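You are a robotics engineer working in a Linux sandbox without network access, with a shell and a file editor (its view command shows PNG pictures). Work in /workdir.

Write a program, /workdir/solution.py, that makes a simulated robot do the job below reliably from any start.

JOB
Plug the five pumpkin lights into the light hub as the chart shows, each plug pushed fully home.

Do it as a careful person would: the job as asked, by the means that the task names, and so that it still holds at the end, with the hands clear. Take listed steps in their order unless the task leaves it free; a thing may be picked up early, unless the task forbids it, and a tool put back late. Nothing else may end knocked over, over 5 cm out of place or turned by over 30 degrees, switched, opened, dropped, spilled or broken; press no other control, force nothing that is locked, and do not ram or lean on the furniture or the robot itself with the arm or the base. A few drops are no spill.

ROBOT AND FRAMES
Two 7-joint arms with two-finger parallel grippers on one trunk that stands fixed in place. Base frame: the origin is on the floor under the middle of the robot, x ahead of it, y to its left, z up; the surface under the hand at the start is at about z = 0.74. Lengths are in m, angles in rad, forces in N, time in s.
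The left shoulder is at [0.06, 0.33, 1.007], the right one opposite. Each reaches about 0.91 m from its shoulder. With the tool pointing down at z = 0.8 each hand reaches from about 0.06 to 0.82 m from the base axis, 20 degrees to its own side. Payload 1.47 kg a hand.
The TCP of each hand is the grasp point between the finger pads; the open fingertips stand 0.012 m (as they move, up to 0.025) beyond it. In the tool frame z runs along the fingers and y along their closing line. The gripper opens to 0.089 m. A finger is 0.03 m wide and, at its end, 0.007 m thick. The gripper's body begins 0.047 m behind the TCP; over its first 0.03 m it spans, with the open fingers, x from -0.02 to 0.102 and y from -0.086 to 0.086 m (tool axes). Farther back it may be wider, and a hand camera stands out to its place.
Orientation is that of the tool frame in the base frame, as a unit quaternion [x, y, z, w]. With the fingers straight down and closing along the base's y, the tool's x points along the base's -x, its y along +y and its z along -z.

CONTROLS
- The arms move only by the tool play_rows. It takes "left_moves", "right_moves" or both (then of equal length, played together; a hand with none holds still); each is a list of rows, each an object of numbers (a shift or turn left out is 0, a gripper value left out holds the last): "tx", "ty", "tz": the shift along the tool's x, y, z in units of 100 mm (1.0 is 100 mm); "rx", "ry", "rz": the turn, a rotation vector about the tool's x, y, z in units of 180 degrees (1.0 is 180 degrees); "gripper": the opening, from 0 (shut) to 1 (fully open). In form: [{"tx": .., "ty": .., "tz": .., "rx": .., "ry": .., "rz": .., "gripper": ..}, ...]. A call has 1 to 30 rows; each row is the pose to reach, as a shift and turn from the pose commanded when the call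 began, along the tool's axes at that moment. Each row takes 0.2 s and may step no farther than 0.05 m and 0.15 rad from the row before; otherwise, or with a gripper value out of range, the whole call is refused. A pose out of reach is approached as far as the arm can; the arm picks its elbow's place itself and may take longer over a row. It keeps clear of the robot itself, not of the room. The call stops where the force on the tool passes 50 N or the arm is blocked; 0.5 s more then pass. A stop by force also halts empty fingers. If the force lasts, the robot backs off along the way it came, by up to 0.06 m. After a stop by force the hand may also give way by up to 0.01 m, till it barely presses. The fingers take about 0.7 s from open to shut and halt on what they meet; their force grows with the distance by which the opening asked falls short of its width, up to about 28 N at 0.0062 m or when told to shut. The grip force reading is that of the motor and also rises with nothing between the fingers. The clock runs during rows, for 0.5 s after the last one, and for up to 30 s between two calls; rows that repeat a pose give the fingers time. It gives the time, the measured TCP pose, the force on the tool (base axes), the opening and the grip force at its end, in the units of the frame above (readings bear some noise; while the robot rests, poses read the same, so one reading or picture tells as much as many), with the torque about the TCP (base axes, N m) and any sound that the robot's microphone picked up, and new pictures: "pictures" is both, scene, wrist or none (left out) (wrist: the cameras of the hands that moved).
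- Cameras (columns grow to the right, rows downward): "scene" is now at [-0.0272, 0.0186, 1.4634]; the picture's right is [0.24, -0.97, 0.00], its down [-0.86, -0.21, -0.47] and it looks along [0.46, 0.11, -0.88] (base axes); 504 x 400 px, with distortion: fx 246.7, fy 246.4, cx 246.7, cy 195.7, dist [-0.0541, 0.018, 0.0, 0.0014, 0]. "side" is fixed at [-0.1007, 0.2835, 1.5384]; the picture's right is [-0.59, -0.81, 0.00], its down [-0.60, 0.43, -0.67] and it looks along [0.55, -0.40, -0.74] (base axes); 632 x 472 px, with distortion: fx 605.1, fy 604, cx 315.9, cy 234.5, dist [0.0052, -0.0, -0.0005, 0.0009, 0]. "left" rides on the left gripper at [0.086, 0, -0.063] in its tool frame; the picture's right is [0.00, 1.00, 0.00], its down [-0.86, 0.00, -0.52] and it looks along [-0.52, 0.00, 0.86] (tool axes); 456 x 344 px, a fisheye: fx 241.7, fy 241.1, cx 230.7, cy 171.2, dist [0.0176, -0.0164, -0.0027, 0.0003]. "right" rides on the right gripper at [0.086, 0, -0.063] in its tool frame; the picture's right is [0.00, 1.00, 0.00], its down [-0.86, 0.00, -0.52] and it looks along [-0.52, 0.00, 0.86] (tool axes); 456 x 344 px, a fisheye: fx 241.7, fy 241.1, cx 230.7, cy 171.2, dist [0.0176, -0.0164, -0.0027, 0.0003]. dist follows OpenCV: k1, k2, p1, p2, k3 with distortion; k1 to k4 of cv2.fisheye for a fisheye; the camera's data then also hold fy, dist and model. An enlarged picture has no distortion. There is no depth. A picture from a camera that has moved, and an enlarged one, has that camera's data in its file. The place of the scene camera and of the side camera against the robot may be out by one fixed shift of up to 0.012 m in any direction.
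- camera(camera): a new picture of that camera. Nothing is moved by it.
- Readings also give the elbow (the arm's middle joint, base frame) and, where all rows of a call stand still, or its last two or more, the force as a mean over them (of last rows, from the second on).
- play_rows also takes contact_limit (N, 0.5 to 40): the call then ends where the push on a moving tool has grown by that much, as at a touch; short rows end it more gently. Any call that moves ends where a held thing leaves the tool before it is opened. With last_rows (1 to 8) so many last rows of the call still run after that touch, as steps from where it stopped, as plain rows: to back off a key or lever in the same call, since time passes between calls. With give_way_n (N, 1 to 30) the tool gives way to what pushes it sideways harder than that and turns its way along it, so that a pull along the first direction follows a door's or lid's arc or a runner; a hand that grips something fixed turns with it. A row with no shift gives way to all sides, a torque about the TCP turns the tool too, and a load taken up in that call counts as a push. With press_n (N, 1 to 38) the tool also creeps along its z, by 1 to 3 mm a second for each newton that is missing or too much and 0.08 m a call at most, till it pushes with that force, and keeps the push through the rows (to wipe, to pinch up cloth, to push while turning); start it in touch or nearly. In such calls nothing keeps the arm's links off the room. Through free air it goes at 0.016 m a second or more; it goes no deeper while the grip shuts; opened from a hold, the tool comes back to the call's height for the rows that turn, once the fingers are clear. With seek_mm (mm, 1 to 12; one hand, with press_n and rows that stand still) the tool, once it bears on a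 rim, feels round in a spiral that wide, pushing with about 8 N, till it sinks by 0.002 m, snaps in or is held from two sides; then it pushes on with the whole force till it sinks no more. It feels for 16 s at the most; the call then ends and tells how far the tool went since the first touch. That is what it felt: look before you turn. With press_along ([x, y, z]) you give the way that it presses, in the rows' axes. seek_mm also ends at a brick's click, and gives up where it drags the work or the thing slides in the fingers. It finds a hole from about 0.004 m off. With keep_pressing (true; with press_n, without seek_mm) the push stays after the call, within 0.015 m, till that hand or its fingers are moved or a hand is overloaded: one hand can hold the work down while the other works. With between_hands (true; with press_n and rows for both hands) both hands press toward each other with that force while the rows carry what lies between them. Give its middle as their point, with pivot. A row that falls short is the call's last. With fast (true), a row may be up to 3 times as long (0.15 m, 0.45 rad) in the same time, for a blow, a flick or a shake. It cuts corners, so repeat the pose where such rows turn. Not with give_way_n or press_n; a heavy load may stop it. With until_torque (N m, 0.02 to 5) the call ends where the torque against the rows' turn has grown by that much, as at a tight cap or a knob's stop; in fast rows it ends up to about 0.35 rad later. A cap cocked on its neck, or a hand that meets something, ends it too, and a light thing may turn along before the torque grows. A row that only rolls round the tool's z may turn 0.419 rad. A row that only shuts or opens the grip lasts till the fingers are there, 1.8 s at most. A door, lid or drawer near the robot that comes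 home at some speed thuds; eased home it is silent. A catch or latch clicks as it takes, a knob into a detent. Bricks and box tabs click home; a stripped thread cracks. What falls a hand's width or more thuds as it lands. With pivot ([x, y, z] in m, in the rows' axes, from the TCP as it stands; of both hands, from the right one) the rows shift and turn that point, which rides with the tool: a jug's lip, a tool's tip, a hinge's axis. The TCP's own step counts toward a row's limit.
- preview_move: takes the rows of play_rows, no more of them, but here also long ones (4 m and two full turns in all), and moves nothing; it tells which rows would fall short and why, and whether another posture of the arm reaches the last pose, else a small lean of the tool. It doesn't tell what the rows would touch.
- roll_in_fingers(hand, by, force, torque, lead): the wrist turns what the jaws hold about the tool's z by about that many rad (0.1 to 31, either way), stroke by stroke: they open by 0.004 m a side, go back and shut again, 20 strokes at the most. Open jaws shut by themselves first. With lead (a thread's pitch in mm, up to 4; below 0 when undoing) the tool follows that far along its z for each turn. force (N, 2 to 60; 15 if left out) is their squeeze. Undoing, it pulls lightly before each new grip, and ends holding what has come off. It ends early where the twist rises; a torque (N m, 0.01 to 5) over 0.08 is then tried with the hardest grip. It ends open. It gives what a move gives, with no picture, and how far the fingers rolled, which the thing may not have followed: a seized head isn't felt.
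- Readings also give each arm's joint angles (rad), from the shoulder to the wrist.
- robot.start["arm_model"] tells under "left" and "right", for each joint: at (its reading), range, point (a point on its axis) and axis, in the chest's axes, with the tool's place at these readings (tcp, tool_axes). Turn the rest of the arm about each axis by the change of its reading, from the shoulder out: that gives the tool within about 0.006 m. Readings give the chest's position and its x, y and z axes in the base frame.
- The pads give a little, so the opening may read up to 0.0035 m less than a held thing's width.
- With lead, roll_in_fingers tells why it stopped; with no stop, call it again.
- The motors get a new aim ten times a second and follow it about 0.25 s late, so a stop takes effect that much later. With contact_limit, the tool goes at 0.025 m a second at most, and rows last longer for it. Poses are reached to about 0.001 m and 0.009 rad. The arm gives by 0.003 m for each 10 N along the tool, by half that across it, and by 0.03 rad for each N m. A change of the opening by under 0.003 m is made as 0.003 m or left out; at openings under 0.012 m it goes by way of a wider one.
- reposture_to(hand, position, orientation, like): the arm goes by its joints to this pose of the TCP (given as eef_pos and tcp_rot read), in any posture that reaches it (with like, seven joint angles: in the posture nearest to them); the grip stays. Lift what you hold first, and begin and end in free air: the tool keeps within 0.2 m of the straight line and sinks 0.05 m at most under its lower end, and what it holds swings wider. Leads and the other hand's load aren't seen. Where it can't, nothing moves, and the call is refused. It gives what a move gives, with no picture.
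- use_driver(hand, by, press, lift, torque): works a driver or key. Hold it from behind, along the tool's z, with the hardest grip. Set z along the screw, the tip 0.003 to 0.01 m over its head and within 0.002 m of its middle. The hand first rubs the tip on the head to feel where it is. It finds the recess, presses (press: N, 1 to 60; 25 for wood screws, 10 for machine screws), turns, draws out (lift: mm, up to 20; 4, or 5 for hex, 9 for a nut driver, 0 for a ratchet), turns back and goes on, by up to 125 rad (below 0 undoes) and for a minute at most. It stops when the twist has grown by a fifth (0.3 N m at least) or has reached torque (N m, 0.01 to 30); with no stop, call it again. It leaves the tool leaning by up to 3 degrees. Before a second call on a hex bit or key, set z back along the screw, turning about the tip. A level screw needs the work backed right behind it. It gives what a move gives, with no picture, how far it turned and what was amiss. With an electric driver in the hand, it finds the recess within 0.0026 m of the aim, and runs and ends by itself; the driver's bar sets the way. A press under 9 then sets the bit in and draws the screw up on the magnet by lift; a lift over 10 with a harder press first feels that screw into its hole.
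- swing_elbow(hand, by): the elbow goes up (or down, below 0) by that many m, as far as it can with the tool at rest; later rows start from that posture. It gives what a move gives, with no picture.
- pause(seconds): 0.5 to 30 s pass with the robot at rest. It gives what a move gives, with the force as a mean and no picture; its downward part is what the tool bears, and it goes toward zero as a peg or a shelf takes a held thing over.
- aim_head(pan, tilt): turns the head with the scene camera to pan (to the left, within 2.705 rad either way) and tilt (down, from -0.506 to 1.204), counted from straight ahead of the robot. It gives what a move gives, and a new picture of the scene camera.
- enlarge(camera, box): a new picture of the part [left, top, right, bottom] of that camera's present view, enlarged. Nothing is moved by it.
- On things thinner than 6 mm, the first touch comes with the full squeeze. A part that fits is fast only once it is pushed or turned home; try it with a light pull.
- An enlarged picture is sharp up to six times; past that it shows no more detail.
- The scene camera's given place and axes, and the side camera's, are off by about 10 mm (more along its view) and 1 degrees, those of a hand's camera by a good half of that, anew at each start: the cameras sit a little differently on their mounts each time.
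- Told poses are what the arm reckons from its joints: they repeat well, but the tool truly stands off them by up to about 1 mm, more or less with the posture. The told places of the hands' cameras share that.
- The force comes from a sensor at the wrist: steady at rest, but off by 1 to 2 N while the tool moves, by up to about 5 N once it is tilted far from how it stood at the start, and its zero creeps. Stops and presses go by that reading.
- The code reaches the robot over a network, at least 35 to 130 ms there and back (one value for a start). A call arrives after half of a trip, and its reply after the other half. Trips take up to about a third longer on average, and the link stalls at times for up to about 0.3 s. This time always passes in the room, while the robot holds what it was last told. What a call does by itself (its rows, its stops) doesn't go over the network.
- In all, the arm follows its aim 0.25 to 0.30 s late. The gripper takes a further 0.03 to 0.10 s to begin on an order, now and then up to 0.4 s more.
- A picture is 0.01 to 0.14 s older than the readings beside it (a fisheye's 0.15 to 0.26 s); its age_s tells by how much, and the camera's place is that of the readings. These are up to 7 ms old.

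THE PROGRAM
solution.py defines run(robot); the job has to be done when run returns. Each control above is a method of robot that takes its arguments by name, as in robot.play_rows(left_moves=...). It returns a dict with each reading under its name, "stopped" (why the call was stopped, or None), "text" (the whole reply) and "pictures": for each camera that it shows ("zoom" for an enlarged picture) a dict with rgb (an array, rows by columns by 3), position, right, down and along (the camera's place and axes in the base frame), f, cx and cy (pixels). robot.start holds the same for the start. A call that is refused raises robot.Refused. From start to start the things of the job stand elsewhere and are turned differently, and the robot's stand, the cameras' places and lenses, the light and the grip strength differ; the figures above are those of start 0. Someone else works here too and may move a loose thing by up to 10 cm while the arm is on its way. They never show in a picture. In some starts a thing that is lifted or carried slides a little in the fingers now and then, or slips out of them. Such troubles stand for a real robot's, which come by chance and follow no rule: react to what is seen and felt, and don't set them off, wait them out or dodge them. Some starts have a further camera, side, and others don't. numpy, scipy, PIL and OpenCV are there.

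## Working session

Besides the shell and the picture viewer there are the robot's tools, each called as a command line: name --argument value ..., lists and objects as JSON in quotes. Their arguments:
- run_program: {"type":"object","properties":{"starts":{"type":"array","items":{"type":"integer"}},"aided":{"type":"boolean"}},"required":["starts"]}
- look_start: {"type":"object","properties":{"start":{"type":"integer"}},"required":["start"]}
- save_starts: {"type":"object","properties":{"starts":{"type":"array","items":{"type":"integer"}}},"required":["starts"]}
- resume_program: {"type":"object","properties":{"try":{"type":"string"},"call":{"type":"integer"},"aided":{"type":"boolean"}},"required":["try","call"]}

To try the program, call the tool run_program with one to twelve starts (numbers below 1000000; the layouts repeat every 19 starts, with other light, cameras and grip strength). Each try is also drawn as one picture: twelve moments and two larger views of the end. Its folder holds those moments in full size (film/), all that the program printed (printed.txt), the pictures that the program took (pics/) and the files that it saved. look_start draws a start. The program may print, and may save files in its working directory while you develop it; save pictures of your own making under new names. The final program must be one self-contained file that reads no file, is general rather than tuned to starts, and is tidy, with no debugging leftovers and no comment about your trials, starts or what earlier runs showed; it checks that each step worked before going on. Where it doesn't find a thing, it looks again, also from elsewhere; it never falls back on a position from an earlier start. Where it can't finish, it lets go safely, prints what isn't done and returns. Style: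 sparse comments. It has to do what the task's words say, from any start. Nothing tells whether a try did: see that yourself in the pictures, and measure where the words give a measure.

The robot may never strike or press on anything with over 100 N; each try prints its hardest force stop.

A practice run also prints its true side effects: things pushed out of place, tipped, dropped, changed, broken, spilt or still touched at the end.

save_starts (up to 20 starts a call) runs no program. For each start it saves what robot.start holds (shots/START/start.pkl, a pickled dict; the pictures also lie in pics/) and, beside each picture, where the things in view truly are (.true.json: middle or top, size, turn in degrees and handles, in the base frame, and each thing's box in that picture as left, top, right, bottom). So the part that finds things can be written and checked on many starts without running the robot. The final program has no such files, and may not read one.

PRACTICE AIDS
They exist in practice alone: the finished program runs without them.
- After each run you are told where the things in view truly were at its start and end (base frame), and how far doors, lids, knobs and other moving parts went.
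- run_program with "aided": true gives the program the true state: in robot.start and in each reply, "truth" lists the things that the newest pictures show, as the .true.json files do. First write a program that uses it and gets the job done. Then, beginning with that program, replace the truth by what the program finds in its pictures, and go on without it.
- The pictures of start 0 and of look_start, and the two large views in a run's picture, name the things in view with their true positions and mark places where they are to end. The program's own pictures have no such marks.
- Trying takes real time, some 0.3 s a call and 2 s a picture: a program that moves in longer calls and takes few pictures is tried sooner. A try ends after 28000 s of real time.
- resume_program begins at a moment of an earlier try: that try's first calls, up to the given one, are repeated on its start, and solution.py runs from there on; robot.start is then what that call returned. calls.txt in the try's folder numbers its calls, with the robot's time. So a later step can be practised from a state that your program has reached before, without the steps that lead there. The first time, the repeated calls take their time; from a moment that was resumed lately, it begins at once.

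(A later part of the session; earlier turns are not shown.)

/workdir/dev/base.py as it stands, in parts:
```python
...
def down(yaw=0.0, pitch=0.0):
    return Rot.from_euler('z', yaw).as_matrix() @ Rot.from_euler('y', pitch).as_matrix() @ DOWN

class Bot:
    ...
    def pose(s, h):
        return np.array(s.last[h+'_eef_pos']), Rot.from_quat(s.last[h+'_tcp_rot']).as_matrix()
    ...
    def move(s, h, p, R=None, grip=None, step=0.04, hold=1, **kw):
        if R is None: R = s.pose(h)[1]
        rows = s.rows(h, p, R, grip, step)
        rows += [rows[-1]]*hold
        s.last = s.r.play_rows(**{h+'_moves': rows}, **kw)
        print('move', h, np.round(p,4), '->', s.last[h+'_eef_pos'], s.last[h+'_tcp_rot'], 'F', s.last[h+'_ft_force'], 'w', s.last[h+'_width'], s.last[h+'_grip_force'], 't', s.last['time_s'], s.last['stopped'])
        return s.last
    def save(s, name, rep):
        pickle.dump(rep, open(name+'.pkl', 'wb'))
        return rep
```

run_program --starts '[0]' --aided true

```text
start 0: the program ran to its end; ended at 9 s after 10 calls; force stops 0; side effects: none; picture: runs/002_start0/film.png
truly, at the start (base frame, m): orange pumpkin lead middle [0.341, 0.234, 0.742]; orange pumpkin plug middle [0.455, 0.026, 0.747], turned -90.0 degrees; white pumpkin lead middle [0.356, 0.221, 0.742]; white pumpkin plug middle [0.435, 0.078, 0.747], turned -94.0 degrees; green pumpkin lead middle [0.364, 0.181, 0.743]; green pumpkin plug middle [0.425, 0.118, 0.747], turned -89.0 degrees; blue pumpkin lead middle [0.382, -0.14, 0.743]; blue pumpkin plug middle [0.444, -0.076, 0.747], turned -88.0 degrees; yellow pumpkin lead middle [0.297, -0.154, 0.741]; yellow pumpkin plug middle [0.398, -0.018, 0.747], turned -91.0 degrees; green pumpkin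 light middle [0.497, 0.226, 0.776], turned -89.0 degrees; blue pumpkin light middle [0.523, -0.177, 0.776], turned -88.0 degrees; white pumpkin light middle [0.528, 0.315, 0.776], turned -94.0 degrees; yellow pumpkin light middle [0.469, -0.264, 0.776], turned -91.0 degrees; orange pumpkin light middle [0.532, 0.405, 0.776], turned -90.0 degrees
truly, at the end (base frame, m): orange pumpkin lead middle [0.341, 0.234, 0.742]; orange pumpkin plug middle [0.455, 0.026, 0.747], turned -90.0 degrees; white pumpkin lead middle [0.356, 0.221, 0.742]; white pumpkin plug middle [0.435, 0.078, 0.747], turned -94.0 degrees; green pumpkin lead middle [0.364, 0.181, 0.743]; green pumpkin plug middle [0.425, 0.118, 0.747], turned -89.0 degrees; blue pumpkin lead middle [0.382, -0.14, 0.743]; blue pumpkin plug middle [0.444, -0.076, 0.747], turned -88.0 degrees; yellow pumpkin lead middle [0.297, -0.154, 0.741]; yellow pumpkin plug middle [0.398, -0.018, 0.747], turned -91.0 degrees; green pumpkin light middle [0.497, 0.226, 0.776], turned -89.0 degrees; blue pumpkin light middle [0.523, -0.177, 0.776], turned -88.0 degrees; yellow pumpkin light middle [0.469, -0.264, 0.776], turned -91.0 degrees; white pumpkin light middle [0.528, 0.315, 0.776], turned -94.0 degrees; plug chart middle [0.768, -0.069, 0.873], turned -69.0 degrees; orange pumpkin light middle [0.532, 0.405, 0.776], turned -90.0 degrees
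 [0.74, 0.755]}, {'name': 'green pumpkin light', 'centre': [0.497, 0.226, 0.776], 'size': [0.069, 0.069, 0.072], 'yaw': -89.0, 'tilt': 0, 'foot_top_z': [0.74, 0.812]}, {'name': 'blue pumpkin light', 'centre': [0.523, -0.177, 0.776], 'size': [0.069, 0.069, 0.072], 'yaw': -88.0, 'tilt': 0, 'foot_top_z': [0.74, 0.812]}, {'name': 'white pumpkin light', 'centre': [0.528, 0.315, 0.776], 'size': [0.069, 0.069, 0.072], 'yaw': -94.0, 'tilt': 0, 'foot_top_z': [0.74, 0.812]}, {'name': 'yellow pumpkin light', 'centre': [0.469, -0.264, 0.776], 'size': [0.069, 0.069, 0.072], 'yaw': -91.0, 'tilt': 0, 'foot_top_z': [0.74, 0.812]}, {'name': 'orange pumpkin light', 'centre': [0.532, 0.405, 0.776], 'size': [0.069, 0.069, 0.072], 'yaw': -90.0, 'tilt': 0, 'foot_top_z': [0.74, 0.812]}]
move left [0.36 0.33 1.05] -> [0.3597, 0.3294, 1.0497] [0.001, 1.0, 0.0, 0.0] F [-0.1, -0.2, 0.0] w 0.089 0.1 t 1.4 None
move right [0.46  0.026 0.95 ] -> [0.4597, 0.0261, 0.9499] [0.0, 1.0, 0.0, 0.0] F [-0.1, 0.0, 0.0] w 0.089 0.0 t 3.2 None
time_s: 3.2
left_eef_pos: [0.3596, 0.3298, 1.0497]
left_tcp_rot: [0.001, 1.0, 0.0, 0.0]
left_ft_force: [-0.2, -0.1, 0.2]
left_ft_torque: [0.01, -0.03, -0.01]
left_width: 0.089
left_grip_force: 0.0
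left_joint angles: [1.002, -0.866, -0.66, 2.321, -0.485, 1.569, -2.608]
left_elbow: [-0.019, 0.5131, 1.228]
right_eef_pos: [0.4597, 0.0261, 0.9499]
right_tcp_rot: [0.0, 1.0, 0.0, 0.0]
right_ft_force: [-0.1, 0.0, 0.0]
right_ft_torque: [0.01, -0.01, 0.0]
right_width: 0.089
right_grip_force: 0.0
right_joint angles: [0.81, 0.232, -0.089, 1.801, 0.023, 1.11, -2.431]
right_elbow: [0.145, -0.2469, 1.2801]
right joints allow a turn about the tool's z of: [5.585, -0.698]
chest position: [0.0001, -0.0, 1.007]
chest axes: [[1.0, 0.0001, 0.0], [-0.0001, 1.0, 0.0], [0.0, 0.0, 1.0]]
head pan, tilt: [0.243, 1.082]
move right [0.46  0.026 0.83 ] -> [0.4605, 0.026, 0.8304] [0.0, 1.0, 0.0, 0.0] F [-0.2, 0.0, 0.1] w 0.089 0.1 t 4.6 None
3.67 times; it has an f, cx and cy of its own
{'position': array([0.3741, 0.0264, 0.894 ]), 'right': array([-0.    ,  1.    ,  0.0023]), 'down': array([ 0.8551, -0.0011,  0.5184]), 'along': array([ 0.5184,  0.002 , -0.8551]), 'f': 887.8, 'cx': 230.6, 'cy': 251.8, 'age_s': 0.188, 'rgb': (456, 456, 3)}
move right [0.47  0.026 0.8  ] -> [0.4698, 0.0261, 0.7994] [0.0, 0.956, 0.0, 0.295] F [1.3, -0.2, -0.8] w 0.089 0.1 t 6.5 None
move right [0.46  0.026 0.85 ] -> [0.4597, 0.0262, 0.8503] [0.0, 1.0, -0.002, 0.001] F [0.1, -0.1, 0.0] w 0.0122 0.0 t 9.1 None
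```

```bash
cd /workdir; ls -R runs/002_start0 | head -60; cat runs/002_start0/calls.txt; cd runs/002_start0/pics; python3 -c "
import cv2,glob,numpy as np
fs=sorted(f for f in glob.glob('*.png') if not f.startswith('000'))
ims=[]
for f in fs:
    im=cv2.imread(f); print(f,im.shape)
    c=np.zeros((472,632,3),np.uint8); h,w=im.shape[:2]; c[:min(h,472),:min(w,632)]=im[:472,:632]; cv2.putText(c,f,(5,25),0,0.7,(0,0,255),2); ims.append(c[:,:504])
while len(ims)%4: ims.append(ims[0]*0)
cv2.imwrite('/workdir/dev/v.png',np.vstack([np.hstack(ims[k:k+4]) for k in range(0,len(ims),4)]))
"
```

```text
runs/002_start0:
a.pkl
b.pkl
c.pkl
calls.txt
d.pkl
e.pkl
f.pkl
film
film.png
g.pkl
h.pkl
i.pkl
pics
printed.txt
solution.py

runs/002_start0/film:
00_0s.png
01_0s.png
02_3s.png
03_3s.png
04_3s.png
05_3s.png
06_9s.png
07_9s.png
08_9s.png
09_9s.png
10_9s.png
11_9s.png

runs/002_start0/pics:
000_left.json
000_left.png
000_right.json
000_right.png
000_scene.json
000_scene.png
000_side.json
000_side.png
002_right.json
002_right.png
002_scene.json
002_scene.png
003_right.json
003_right.png
004_zoom.json
004_zoom.png
005_zoom.json
005_zoom.png
006_right.json
006_right.png
007_zoom.json
007_zoom.png
008_right.json
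008_right.png
008_scene.json
008_scene.png
009_zoom.json
009_zoom.png
1 1.4 s play_rows
2 3.2 s play_rows
3 4.6 s play_rows
4 4.6 s enlarge
5 4.7 s enlarge
6 6.5 s play_rows
7 6.5 s enlarge
8 9.1 s play_rows
9 9.2 s enlarge
10 9.2 s enlarge
002_right.png (344, 456, 3)
002_scene.png (400, 504, 3)
003_right.png (344, 456, 3)
004_zoom.png (456, 456, 3)
005_zoom.png (456, 456, 3)
006_right.png (344, 456, 3)
007_zoom.png (456, 456, 3)
008_right.png (344, 456, 3)
008_scene.png (400, 504, 3)
009_zoom.png (472, 632, 3)
010_zoom.png (396, 504, 3)
```

View /workdir/dev/v.png

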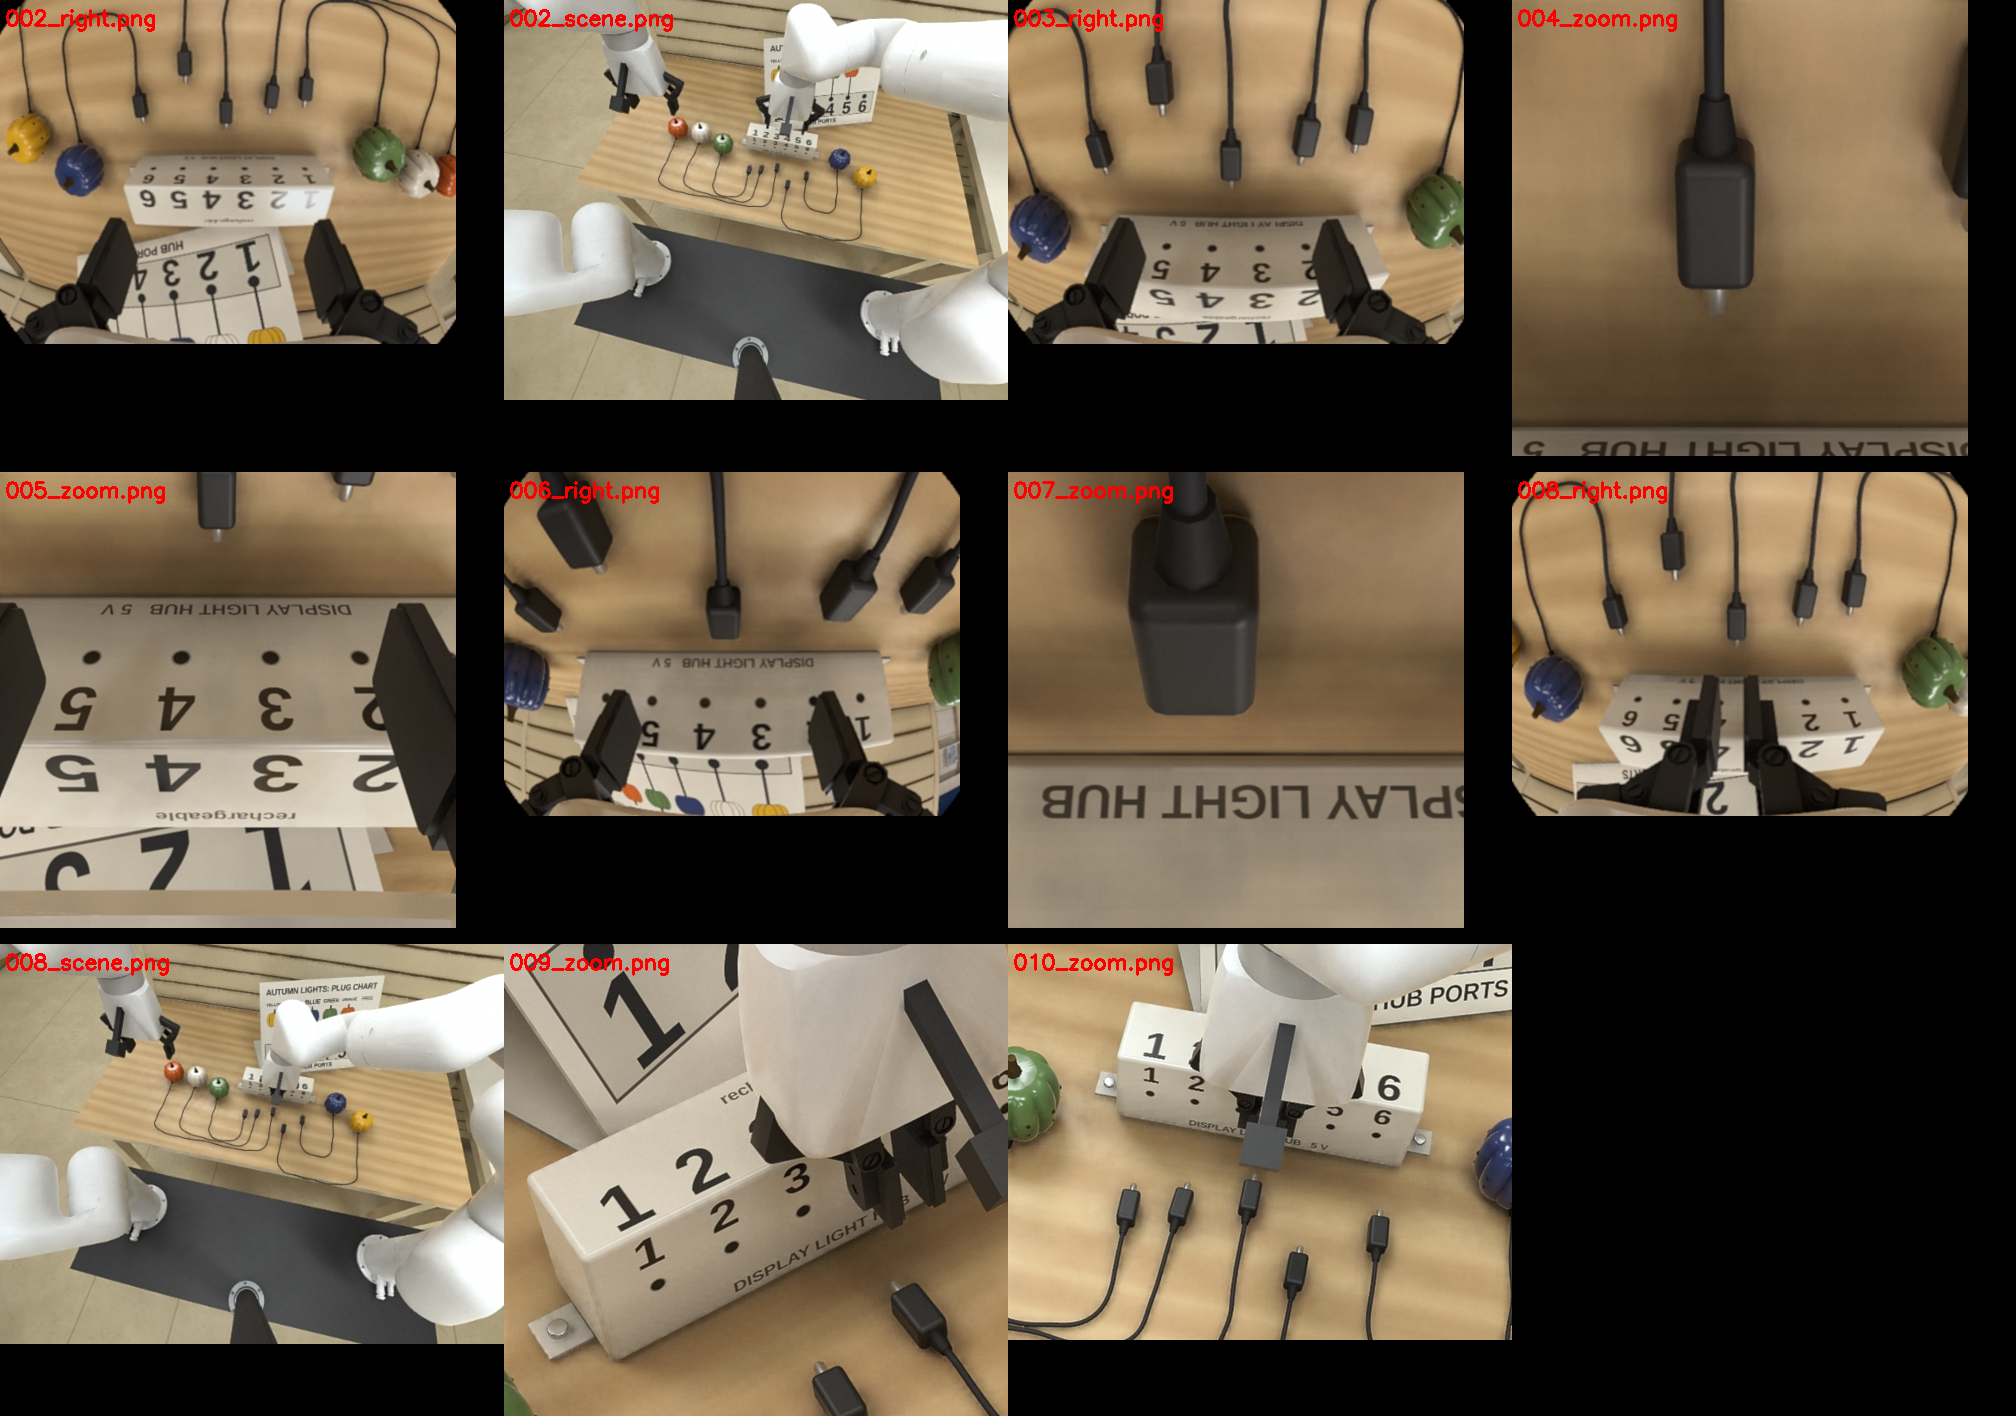

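```bash
cd /workdir; cat >> dev/base.py <<'EOF'

def project(pic, P):
    P = np.atleast_2d(P)
    A = np.array([pic['right'], pic['down'], pic['along']])
    c = (P - pic['position']) @ A.T
    f, fy = pic['f'], pic.get('fy', pic['f'])
    if pic.get('model') == 'fisheye':
        k = pic['dist']; r = np.hypot(c[:,0], c[:,1]) + 1e-12; t = np.arctan2(r, c[:,2])
        d = t*(1+k[0]*t**2+k[1]*t**4+k[2]*t**6+k[3]*t**8)
        x, y = c[:,0]/r*d, c[:,1]/r*d
    else:
        x, y = c[:,0]/c[:,2], c[:,1]/c[:,2]
        if 'dist' in pic:
            k1,k2,p1,p2,k3 = pic['dist']; r2 = x*x+y*y; g = 1+k1*r2+k2*r2**2+k3*r2**3
            x, y = x*g+2*p1*x*y+p2*(r2+2*x*x), y*g+p1*(r2+2*y*y)+2*p2*x*y
    return np.stack([f*x+pic['cx'], fy*y+pic['cy']], 1)

def box_for(pic, P, pad=0):
    uv = project(pic, P); h, w = pic['rgb'].shape[:2]
    lo = np.maximum(uv.min(0)-pad, 0); hi = np.minimum(uv.max(0)+pad, [w, h])
    return [int(lo[0]), int(lo[1]), int(hi[0]), int(hi[1])]
EOF
cat dev/base.py > solution.py; cat >> solution.py <<'EOF'

def run(robot):
    b = Bot(robot)
    b.move('left', [0.36, 0.36, 1.05], down())
    C = np.array([0.525, 0.026, 0.78])
    k = 0
    for h in ('right', 'left'):
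        for (x, y, z, yaw, pitch) in [(0.46,0.026,0.92,0,0), (0.42,0.026,0.84,0,-0.5), (0.44,0.09,0.88,-0.6,-0.2), (0.44,-0.04,0.88,0.6,-0.2), (0.49,0.026,0.88,0,0), (0.36,0.026,0.88,0,-0.4),(0.38,0.026,0.90,0,0)]:
            r = b.move(h, [x,y,z], down(yaw, pitch), pictures='wrist', hold=2)
            b.save(f'v{k}f', r)
            pic = r['pictures'][h]
            P = [C + [0, s*0.115, t*0.02] for s in (-1, 0, 1) for t in (-1, 1)]
            z_ = robot.enlarge(camera=h, box=box_for(pic, P)); b.save(f'v{k}z', z_); k += 1
        if h == 'right':
            b.move(h, [0.36, -0.3, 1.05], down())
    b.move('left', [0.36, 0.36, 1.05], down())
    r = robot.camera(camera='scene'); b.save('s', r)
    r = robot.enlarge(camera='scene', box=[250, 30, 390, 135]); b.save('chart', r)
    r = robot.enlarge(camera='scene', box=[140, 100, 290, 230]); b.save('l', r)
EOF
```

```text
(no output)
```

run_program --starts '[0]'

```text
start 0: the program ran to its end; ended at 39 s after 34 calls; force stops 0; side effects: none; picture: runs/003_start0/film.png
truly, at the start (base frame, m): orange pumpkin lead middle [0.341, 0.234, 0.742]; orange pumpkin plug middle [0.455, 0.026, 0.747], turned -90.0 degrees; white pumpkin lead middle [0.356, 0.221, 0.742]; white pumpkin plug middle [0.435, 0.078, 0.747], turned -94.0 degrees; green pumpkin lead middle [0.364, 0.181, 0.743]; green pumpkin plug middle [0.425, 0.118, 0.747], turned -89.0 degrees; blue pumpkin lead middle [0.382, -0.14, 0.743]; blue pumpkin plug middle [0.444, -0.076, 0.747], turned -88.0 degrees; yellow pumpkin lead middle [0.297, -0.154, 0.741]; yellow pumpkin plug middle [0.398, -0.018, 0.747], turned -91.0 degrees; green pumpkin light middle [0.497, 0.226, 0.776], turned -89.0 degrees; blue pumpkin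 light middle [0.523, -0.177, 0.776], turned -88.0 degrees; white pumpkin light middle [0.528, 0.315, 0.776], turned -94.0 degrees; yellow pumpkin light middle [0.469, -0.264, 0.776], turned -91.0 degrees; orange pumpkin light middle [0.532, 0.405, 0.776], turned -90.0 degrees
truly, at the end (base frame, m): orange pumpkin lead middle [0.341, 0.234, 0.742]; orange pumpkin plug middle [0.455, 0.026, 0.747], turned -90.0 degrees; white pumpkin lead middle [0.356, 0.221, 0.742]; white pumpkin plug middle [0.435, 0.078, 0.747], turned -94.0 degrees; green pumpkin lead middle [0.364, 0.181, 0.743]; green pumpkin plug middle [0.425, 0.118, 0.747], turned -89.0 degrees; blue pumpkin lead middle [0.382, -0.14, 0.743]; blue pumpkin plug middle [0.444, -0.076, 0.747], turned -88.0 degrees; yellow pumpkin lead middle [0.297, -0.154, 0.741]; yellow pumpkin plug middle [0.398, -0.018, 0.747], turned -91.0 degrees; yellow pumpkin light middle [0.469, -0.264, 0.776], turned -91.0 degrees; white pumpkin light middle [0.528, 0.315, 0.776], turned -94.0 degrees; orange pumpkin light middle [0.532, 0.405, 0.776], turned -90.0 degrees; green pumpkin light middle [0.497, 0.226, 0.776], turned -89.0 degrees; blue pumpkin light middle [0.523, -0.177, 0.776], turned -88.0 degrees
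move left [0.36 0.36 1.05] -> [0.3592, 0.3601, 1.0497] [0.001, 1.0, 0.0, 0.0] F [0.0, -0.2, 0.0] w 0.089 0.1 t 1.6 None
move right [0.46  0.026 0.92 ] -> [0.4597, 0.0258, 0.92] [0.0, 1.0, 0.0, 0.0] F [-0.1, 0.1, 0.0] w 0.089 0.0 t 3.8 None
move right [0.42  0.026 0.84 ] -> [0.4197, 0.0265, 0.8408] [0.001, 0.969, 0.002, 0.249] F [1.2, -0.3, -0.7] w 0.089 0.0 t 6.0 None
move right [0.44 0.09 0.88] -> [0.44, 0.0904, 0.8788] [0.292, 0.951, -0.032, 0.094] F [0.2, -0.1, -0.3] w 0.089 0.1 t 8.2 None
move right [ 0.44 -0.04  0.88] -> [0.4403, -0.0405, 0.8806] [-0.293, 0.951, 0.029, 0.098] F [0.3, 0.1, -0.1] w 0.089 0.2 t 11.3 None
move right [0.49  0.026 0.88 ] -> [0.4899, 0.0259, 0.8795] [0.0, 1.0, -0.001, -0.001] F [0.0, 0.1, 0.1] w 0.089 0.1 t 13.5 None
move right [0.36  0.026 0.88 ] -> [0.3598, 0.0257, 0.88] [-0.001, 0.98, 0.003, 0.199] F [1.0, -0.1, -0.6] w 0.089 0.1 t 15.4 None
move right [0.38  0.026 0.9  ] -> [0.3806, 0.0266, 0.9] [0.0, 1.0, -0.002, -0.002] F [0.1, -0.1, 0.1] w 0.089 0.1 t 17.2 None
move right [ 0.36 -0.3   1.05] -> [0.3581, -0.3004, 1.05] [0.0, 1.0, -0.002, -0.002] F [-0.5, 0.0, -0.1] w 0.089 0.1 t 19.8 None
move left [0.46  0.026 0.92 ] -> [0.4608, 0.0262, 0.9198] [0.001, 1.0, 0.0, 0.0] F [-0.3, 0.4, -0.2] w 0.089 0.0 t 22.8 None
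move left [0.42  0.026 0.84 ] -> [0.42, 0.0257, 0.8402] [-0.001, 0.969, 0.002, 0.246] F [-0.3, 0.3, 0.2] w 0.089 0.0 t 24.9 None
move left [0.44 0.09 0.88] -> [0.4398, 0.0904, 0.88] [0.295, 0.95, -0.031, 0.096] F [-0.3, 0.3, 0.0] w 0.089 0.1 t 27.1 None
move left [ 0.44 -0.04  0.88] -> [0.4399, -0.0399, 0.8793] [-0.296, 0.95, 0.03, 0.096] F [-0.1, 0.2, 0.0] w 0.089 0.0 t 30.3 None
move left [0.49  0.026 0.88 ] -> [0.4908, 0.0258, 0.881] [0.0, 1.0, -0.001, -0.001] F [-0.2, 0.0, 0.0] w 0.089 0.0 t 32.6 None
move left [0.36  0.026 0.88 ] -> [0.3596, 0.0266, 0.8793] [0.001, 0.98, 0.0, 0.198] F [-0.4, 0.3, 0.1] w 0.089 0.1 t 34.4 None
move left [0.38  0.026 0.9  ] -> [0.3798, 0.0257, 0.8999] [-0.002, 1.0, -0.001, 0.003] F [-0.1, -0.1, 0.1] w 0.089 0.0 t 36.2 None
move left [0.36 0.36 1.05] -> [0.3609, 0.36, 1.0512] [0.001, 1.0, 0.0, 0.0] F [-0.1, -0.1, -0.2] w 0.089 0.1 t 39.1 None
```

```bash
cd /workdir; cat > dev/tile.py <<'EOF'
import cv2, numpy as np, sys, os
def tile(ims, cols=4, size=None, names=None, out='/workdir/dev/v.png'):
    if size is None: size = (max(i.shape[1] for i in ims), max(i.shape[0] for i in ims))
    o = []
    for k, im in enumerate(ims):
        if im.ndim == 2: im = cv2.cvtColor(im, cv2.COLOR_GRAY2BGR)
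        s = min(size[0]/im.shape[1], size[1]/im.shape[0])
        if abs(s-1) > 1e-6: im = cv2.resize(im, (int(im.shape[1]*s), int(im.shape[0]*s)), interpolation=cv2.INTER_AREA if s < 1 else cv2.INTER_CUBIC)
        c = np.zeros((size[1], size[0], 3), np.uint8); c[:im.shape[0], :im.shape[1]] = im
        if names: cv2.putText(c, str(names[k]), (4, 16), 0, 0.5, (0, 0, 255), 1, cv2.LINE_AA)
        o.append(c)
    while len(o) % cols: o.append(o[0]*0)
    cv2.imwrite(out, np.vstack([np.hstack(o[k:k+cols]) for k in range(0, len(o), cols)]))
if __name__ == '__main__':
    cols, w, h = map(int, sys.argv[1:4]); fs = sys.argv[4:]
    tile([cv2.imread(f) for f in fs], cols, (w, h), [os.path.basename(f) for f in fs])
EOF
ls runs/003_start0/pics/*zoom.png; python3 dev/tile.py 3 480 420 $(ls runs/003_start0/pics/*zoom.png | sed -n '1,7p;15,16p')
```

```text
runs/003_start0/pics/003_zoom.png
runs/003_start0/pics/006_zoom.png
runs/003_start0/pics/008_zoom.png
runs/003_start0/pics/011_zoom.png
runs/003_start0/pics/013_zoom.png
runs/003_start0/pics/015_zoom.png
runs/003_start0/pics/018_zoom.png
runs/003_start0/pics/022_zoom.png
runs/003_start0/pics/024_zoom.png
runs/003_start0/pics/026_zoom.png
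runs/003_start0/pics/029_zoom.png
runs/003_start0/pics/031_zoom.png
runs/003_start0/pics/033_zoom.png
runs/003_start0/pics/036_zoom.png
runs/003_start0/pics/039_zoom.png
runs/003_start0/pics/040_zoom.png
```

View /workdir/dev/v.png

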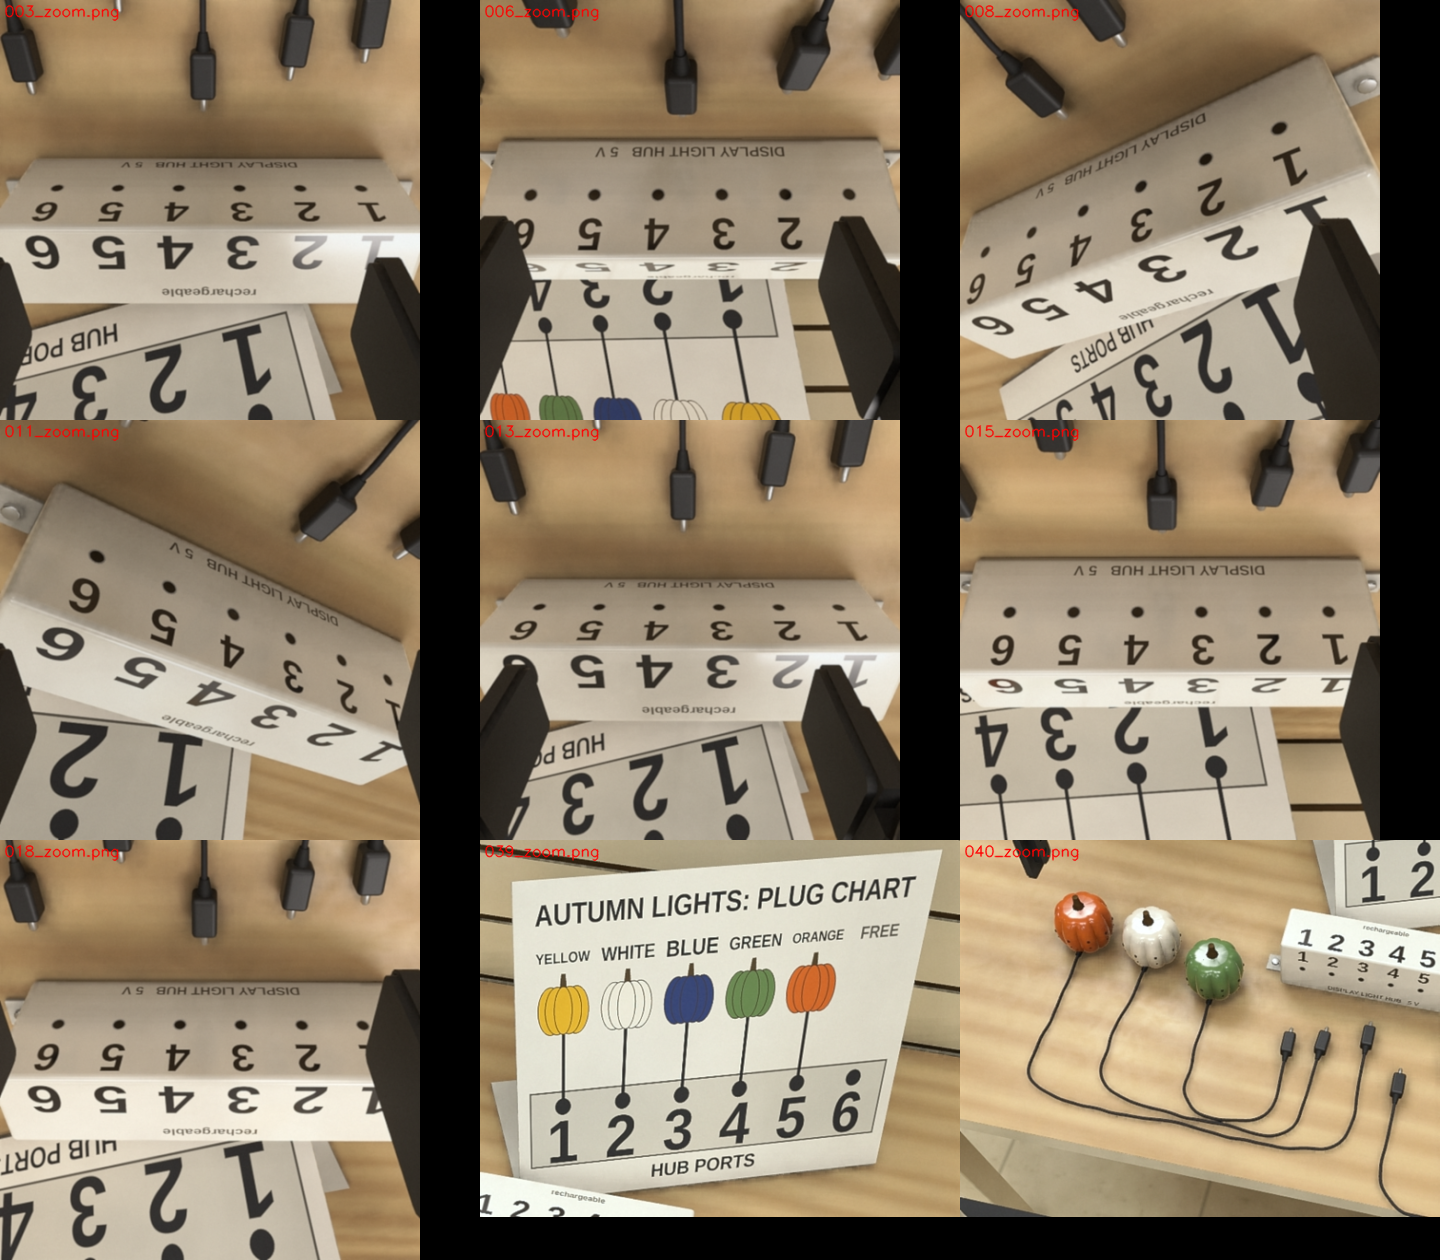

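```bash
cd /workdir; cat > dev/ba0.py <<'EOF'
import sys; sys.path.insert(0,'dev')
from base import *
from scipy.optimize import least_squares
from scipy import ndimage as ndi
def dots(rgb):
    g = cv2.GaussianBlur(rgb.astype(np.float32).mean(2),(0,0),0.8)
    bg = cv2.morphologyEx(g, cv2.MORPH_CLOSE, cv2.getStructuringElement(cv2.MORPH_ELLIPSE,(25,25)))
    d = 1-g/np.maximum(bg,1)
    n,lab,st,ce = cv2.connectedComponentsWithStats((d>0.35).astype(np.uint8))
    out=[]
    for i in range(1,n):
        if not 20<st[i,4]<400: continue
        ys,xs=np.nonzero(lab==i); C=np.cov(xs,ys); ev=np.linalg.eigvalsh(C)
        if ev[0]<=0 or st[i,4]/(4*np.pi*np.sqrt(ev[0]*ev[1]))<0.93 or ev[1]/ev[0]>6: continue
        m=ndi.binary_dilation(lab==i,iterations=2); w=np.clip(d*m-0.1,0,0.45)
        cy,cx=ndi.center_of_mass(w); out.append((cx,cy,st[i,4]))
    return np.array(out)
obs=[]
def ports(x): 
    return x[:3]+np.outer((2.5-np.arange(6))*x[4],[-np.sin(x[3]),np.cos(x[3]),x[5]])
x0=np.array([0.525,0.024,0.78,0,0.034,0])
R=sys.argv[1]
for k in range(14):
    f=pickle.load(open(f'{R}/v{k}f.pkl','rb')); z=pickle.load(open(f'{R}/v{k}z.pkl','rb'))['pictures']['zoom']
    h='right' if k<7 else 'left'
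    D=dots(z['rgb']); uv=project(z,ports(x0))
    # shift search
    best=None
    for d in D:
        for u in uv:
            s=d[:2]-u
            if np.hypot(*s)>32: continue
            e=np.linalg.norm(uv[:,None]+s-D[None,:,:2],axis=2); sc=np.minimum(e.min(1),15).sum()
            if best is None or sc<best[0]: best=(sc,e)
    e=best[1]; idx=[(i,e[i].argmin()) for i in range(6) if e[i].min()<15]
    pf=f['pictures'][h]
    Rt=Rot.from_quat(f[h+'_tcp_rot']).as_matrix(); A=np.array([pf['right'],pf['down'],pf['along']]).T
    print(k,len(idx),np.round(Rt.T@(pf['position']-f[h+'_eef_pos']),4),np.round((Rt.T@A)[:,2],4),np.round(z['position']-pf['position'],4),z['f'],z['cx'],z['cy'])
    obs.append((h,z,A,[i for i,_ in idx],D[[j for _,j in idx],:2]))
def res(x,O):
    r=[]
    for h,z,A,I,uv in O:
        Q=A@Rot.from_rotvec(x[9:12]).as_matrix()@A.T
        p=dict(z,position=z['position']+A@x[6:9],right=Q@z['right'],down=Q@z['down'],along=Q@z['along'],f=z['f']*(1+x[12]))
        r.append((project(p,ports(x)[I])-uv).ravel())
    return np.concatenate(r+[x[12:13]*PF])
for PF in (1e5,10):
  for h in ('right','left'):
    O=[o for o in obs if o[0]==h]
    s=least_squares(res,np.r_[x0,np.zeros(7)],args=(O,),x_scale=0.001)
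    print(h,np.round(s.x[:6],4),np.round(s.x[6:9]*1000,2),np.round(np.degrees(s.x[9:12]),2),s.x[12].round(4),'rms',np.sqrt(np.mean(s.fun**2)))
    print('  sd',np.round(np.sqrt(np.diag(np.linalg.inv(s.jac.T@s.jac)))*0.5*1000,2))
    print([np.round(res(s.x,[o])[:-1].reshape(-1,2).mean(0),2).tolist() for o in O])
EOF
python3 dev/ba0.py runs/003_start0
```

```text
0 6 [ 0.0862 -0.0001 -0.0632] [-0.5183  0.002   0.8552] [0. 0. 0.] 464.0 229.4 181.2
1 5 [ 0.0861  0.0003 -0.0634] [-5.180e-01  8.000e-04  8.554e-01] [ 0.0001  0.     -0.0001] 415.5 231.7 146.6
2 5 [ 0.0863 -0.0001 -0.0634] [-0.5168  0.0019  0.8561] [ 0.     -0.0001 -0.0001] 521.5 192.2 126.4
3 6 [ 0.0863  0.0002 -0.0636] [-5.185e-01 -8.000e-04  8.550e-01] [0. 0. 0.] 526.3 260.5 130.9
4 6 [ 0.0865  0.0003 -0.0632] [-0.5182  0.0014  0.8553] [ 0.     -0.0001 -0.0001] 366.5 229.3 188.0
5 6 [ 0.0863  0.0003 -0.0635] [-5.167e-01 -4.000e-04  8.562e-01] [0.     0.     0.0001] 555.2 231.0 116.7
6 6 [ 0.0867  0.0001 -0.0632] [-0.5188  0.0016  0.8549] [0. 0. 0.] 509.3 231.0 32.6
7 5 [ 0.0866 -0.0001 -0.0636] [-0.5179  0.0017  0.8554] [ 0.     -0.0001  0.    ] 464.3 229.6 182.2
8 5 [ 0.0866 -0.0001 -0.0635] [-0.518  -0.0009  0.8555] [0.     0.     0.0001] 415.1 229.4 144.9
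9 4 [ 0.0865 -0.0005 -0.0635] [-0.5175  0.0031  0.8557] [-0.0001  0.      0.    ] 524.7 190.8 129.6Traceback (most recent call last):
  File "/workdir/dev/ba0.py", line 35, in <module>
    e=best[1]; idx=[(i,e[i].argmin()) for i in range(6) if e[i].min()<15]
      ~~~~^^^
TypeError: 'NoneType' object is not subscriptable
```

```bash
cd /workdir; sed -i 's/>32: continue/>45: continue/' dev/ba0.py; python3 - <<'EOF'
import sys; sys.argv=['x','runs/003_start0']
src=open('dev/ba0.py').read().split('obs=[]')[0]
exec(src)
from tile import tile
ims=[]
x=np.array([0.525,0.024,0.78,0,0.034,0])
P=x[:3]+np.outer((2.5-np.arange(6))*x[4],[-np.sin(x[3]),np.cos(x[3]),x[5]])
for k in (0,1,2,7,8,10):
    z=pickle.load(open(f'runs/003_start0/v{k}z.pkl','rb'))['pictures']['zoom']
    im=z['rgb'][:,:,::-1].copy()
    for d in dots(z['rgb']): cv2.circle(im,(int(d[0]),int(d[1])),10,(0,255,0),1)
    for d in project(z,P): cv2.circle(im,(int(d[0]),int(d[1])),3,(0,0,255),-1)
    ims.append(im)
tile(ims,3,(400,400))
EOF
```

```text
(no output)
```

View /workdir/dev/v.png

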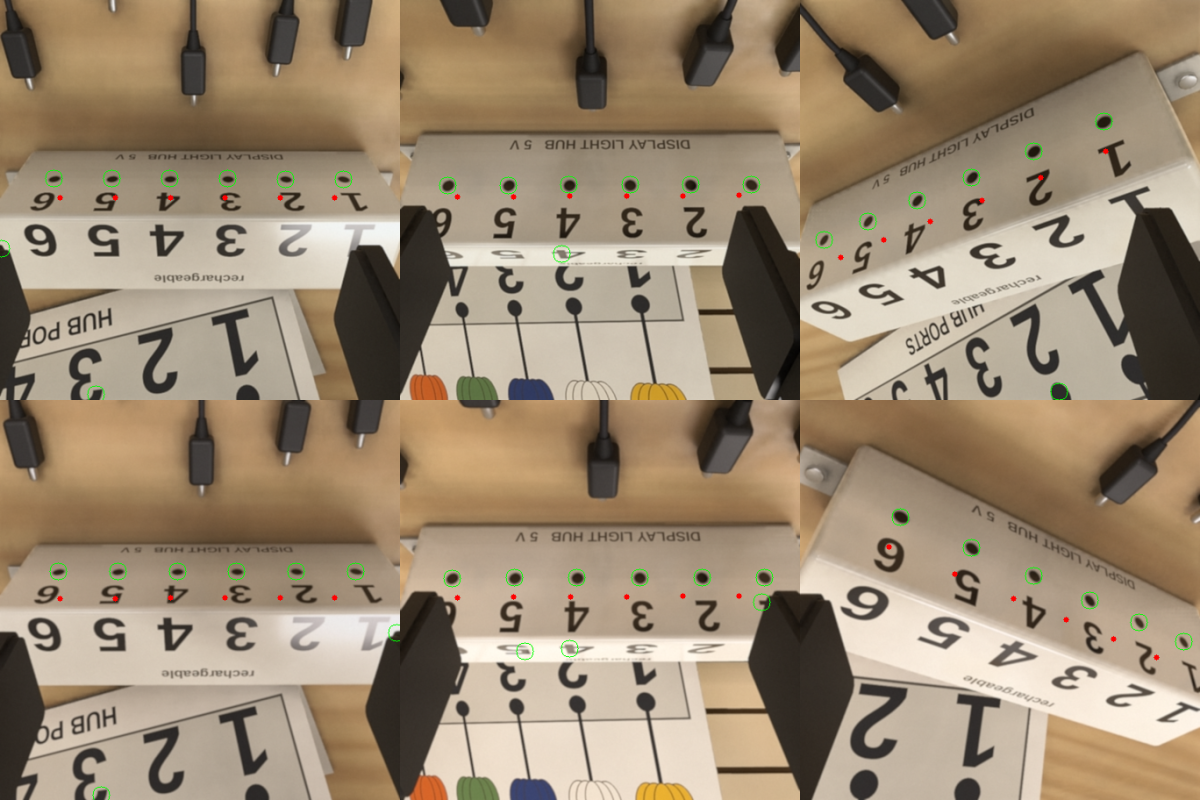

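```bash
cd /workdir; sed -i 's/x0=np.array(\[0.525,0.024,0.78,0,0.034,0\])/x0=np.array([0.51,0.024,0.78,0,0.034,0])/; s/    print(k,len(idx).*/    print(k,len(idx),end="; ")/' dev/ba0.py; python3 dev/ba0.py runs/003_start0
```

```text
0 6; 1 6; 2 6; 3 6; 4 6; 5 6; 6 6; 7 6; 8 6; 9 5; 10 6; 11 6; 12 6; 13 6; right [ 0.5144  0.0314  0.7808 -0.0016  0.0359  0.0069] [ 6.66  1.   -5.4 ] [-0.56  0.03  0.21] 0.0 rms 0.3748254984422541
  sd [0.12 0.19 0.37 1.7  0.08 2.5  0.38 0.4  0.64 1.3  1.73 2.05 0.  ]
[[0.11, -0.24], [-0.28, -0.73], [-0.19, 0.23], [0.05, 0.09], [0.26, 0.36], [-0.02, 0.41], [0.08, -0.18]]
left [0.4928 0.0296 0.7556 0.0423 0.0338 0.1118] [  3.78 -27.86  15.36] [-1.02  0.86  3.01] 0.0 rms 10.882117660122312
  sd [0.14 0.21 0.35 1.65 0.07 2.43 0.33 0.39 0.62 1.26 1.59 1.95 0.  ]
[[-10.81, 0.44], [-7.86, 6.34], [22.0, -17.25], [18.37, 5.55], [-9.66, 1.69], [-9.83, 1.35], [-4.52, 0.55]]
right [ 0.5145  0.0314  0.7808 -0.0016  0.0359  0.0069] [ 6.66  0.94 -5.81] [-0.58  0.03  0.21] 0.0019 rms 0.3744133233829066
  sd [0.13 0.19 0.38 1.7  0.08 2.5  0.39 0.44 1.41 1.77 1.73 2.05 5.93]
[[0.11, -0.26], [-0.28, -0.73], [-0.19, 0.23], [0.05, 0.09], [0.26, 0.37], [-0.02, 0.4], [0.08, -0.17]]
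left [0.4933 0.03   0.7556 0.0428 0.0336 0.1135] [  3.77 -30.96   1.19] [-1.86  0.9   3.07] 0.0742 rms 10.853921208129623
  sd [0.14 0.21 0.35 1.68 0.07 2.43 0.34 0.46 1.28 1.63 1.58 1.94 5.7 ]
[[-10.91, -0.28], [-7.83, 6.31], [21.79, -17.33], [18.66, 5.77], [-9.7, 2.17], [-9.89, 0.77], [-4.41, 1.26]]
```

```bash
cd /workdir; sed -i 's/x0=np.array(\[0.51,0.024,0.78,0,0.034,0\])/x0=np.array([0.51,0.03,0.78,0,0.036,0])/; s/>45: continue/>28: continue/' dev/ba0.py; python3 dev/ba0.py runs/003_start0
```

```text
0 6; 1 6; 2 6; 3 6; 4 6; 5 6; 6 6; 7 6; 8 6; 9 6; 10 6; 11 6; 12 6; 13 6; right [ 0.5144  0.0314  0.7808 -0.0016  0.0359  0.0069] [ 6.66  1.   -5.4 ] [-0.56  0.03  0.21] 0.0 rms 0.374825498442257
  sd [0.12 0.19 0.37 1.7  0.08 2.5  0.38 0.4  0.64 1.3  1.73 2.05 0.  ]
[[0.11, -0.24], [-0.28, -0.73], [-0.19, 0.23], [0.05, 0.09], [0.26, 0.36], [-0.02, 0.41], [0.08, -0.18]]
left [ 0.5142  0.0295  0.7796 -0.0043  0.0359  0.005 ] [-0.82  7.56  1.41] [0.09 0.1  0.28] -0.0 rms 0.3387799116024195
  sd [0.12 0.18 0.35 1.63 0.08 2.46 0.38 0.4  0.62 1.3  1.73 2.01 0.  ]
[[0.41, 0.04], [0.35, -0.15], [-0.2, 0.62], [-0.27, 0.37], [-0.17, -0.28], [-0.21, -0.51], [0.17, -0.19]]
right [ 0.5145  0.0314  0.7808 -0.0016  0.0359  0.0069] [ 6.66  0.94 -5.81] [-0.58  0.03  0.21] 0.0019 rms 0.3744133233829353
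  sd [0.13 0.19 0.38 1.7  0.08 2.5  0.39 0.44 1.41 1.77 1.73 2.05 5.93]
[[0.11, -0.26], [-0.28, -0.73], [-0.19, 0.23], [0.05, 0.09], [0.26, 0.37], [-0.02, 0.4], [0.08, -0.17]]
left [ 0.5142  0.0295  0.7796 -0.0043  0.0359  0.005 ] [-0.81  7.63  1.87] [0.11 0.1  0.28] -0.0023 rms 0.3380861229749986
  sd [0.12 0.18 0.36 1.63 0.08 2.46 0.38 0.43 1.31 1.71 1.73 2.02 5.63]
[[0.41, 0.07], [0.35, -0.15], [-0.2, 0.62], [-0.27, 0.37], [-0.17, -0.29], [-0.21, -0.49], [0.17, -0.21]]
```

```bash
cd /workdir; cat dev/base.py > solution.py; cat >> solution.py <<'EOF'

def run(robot):
    b = Bot(robot); h = 'right'
    b.move('left', [0.36, 0.36, 1.05], down())
    def snap(n):
        b.save(n+'f', robot.camera(camera=h))
        r = robot.enlarge(camera=h, box=[165, 125, 295, 255]); b.save(n, r)
    x, y = 0.451, 0.0265
    b.move(h, [x, y, 0.80], down(), grip=0.03, hold=3); snap('a')
    r = b.move(h, [x, y, 0.755], down(), step=0.004, contact_limit=4); print(r['text']); snap('b')
    p, _ = b.pose(h)
    b.move(h, p + [0, 0, 0.003], down())
    p, _ = b.pose(h)
    r = b.move(h, p, down(), grip=0.0, hold=3); print(r['text']); snap('c')
    zg = b.pose(h)[0][2]
    b.move(h, [x, y, zg+0.05], down(), step=0.02); snap('d')
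    r = b.move(h, [0.475, -0.0226, zg+0.0333], down(), step=0.02); snap('e')
    b.move(h, [0.475, -0.0226, zg+0.0333], down(), step=0.02)
    r = b.move(h, [0.505, -0.0226, zg+0.0333], down(), step=0.003, contact_limit=3); print(r['text']); snap('f')
    r = robot.enlarge(camera='side', box=[180, 210, 300, 300])
    r = b.last = robot.play_rows(right_moves=[{}]*15, press_n=25, press_along=[-1, 0, 0], seek_mm=3); print(r['text']); snap('g')
    r = robot.enlarge(camera='side', box=[180, 210, 300, 300])
    p, _ = b.pose(h)
    r = b.move(h, p, down(), grip=0.026, hold=3); print(r['text']); snap('h')
    r = b.move(h, p + [-0.0, 0, 0.08], down(), hold=1, pictures='both'); print(r['text']); snap('i')
    r = robot.enlarge(camera='side', box=[180, 210, 300, 300])
    robot.camera(camera='side')
EOF
```

```text
(no output)
```

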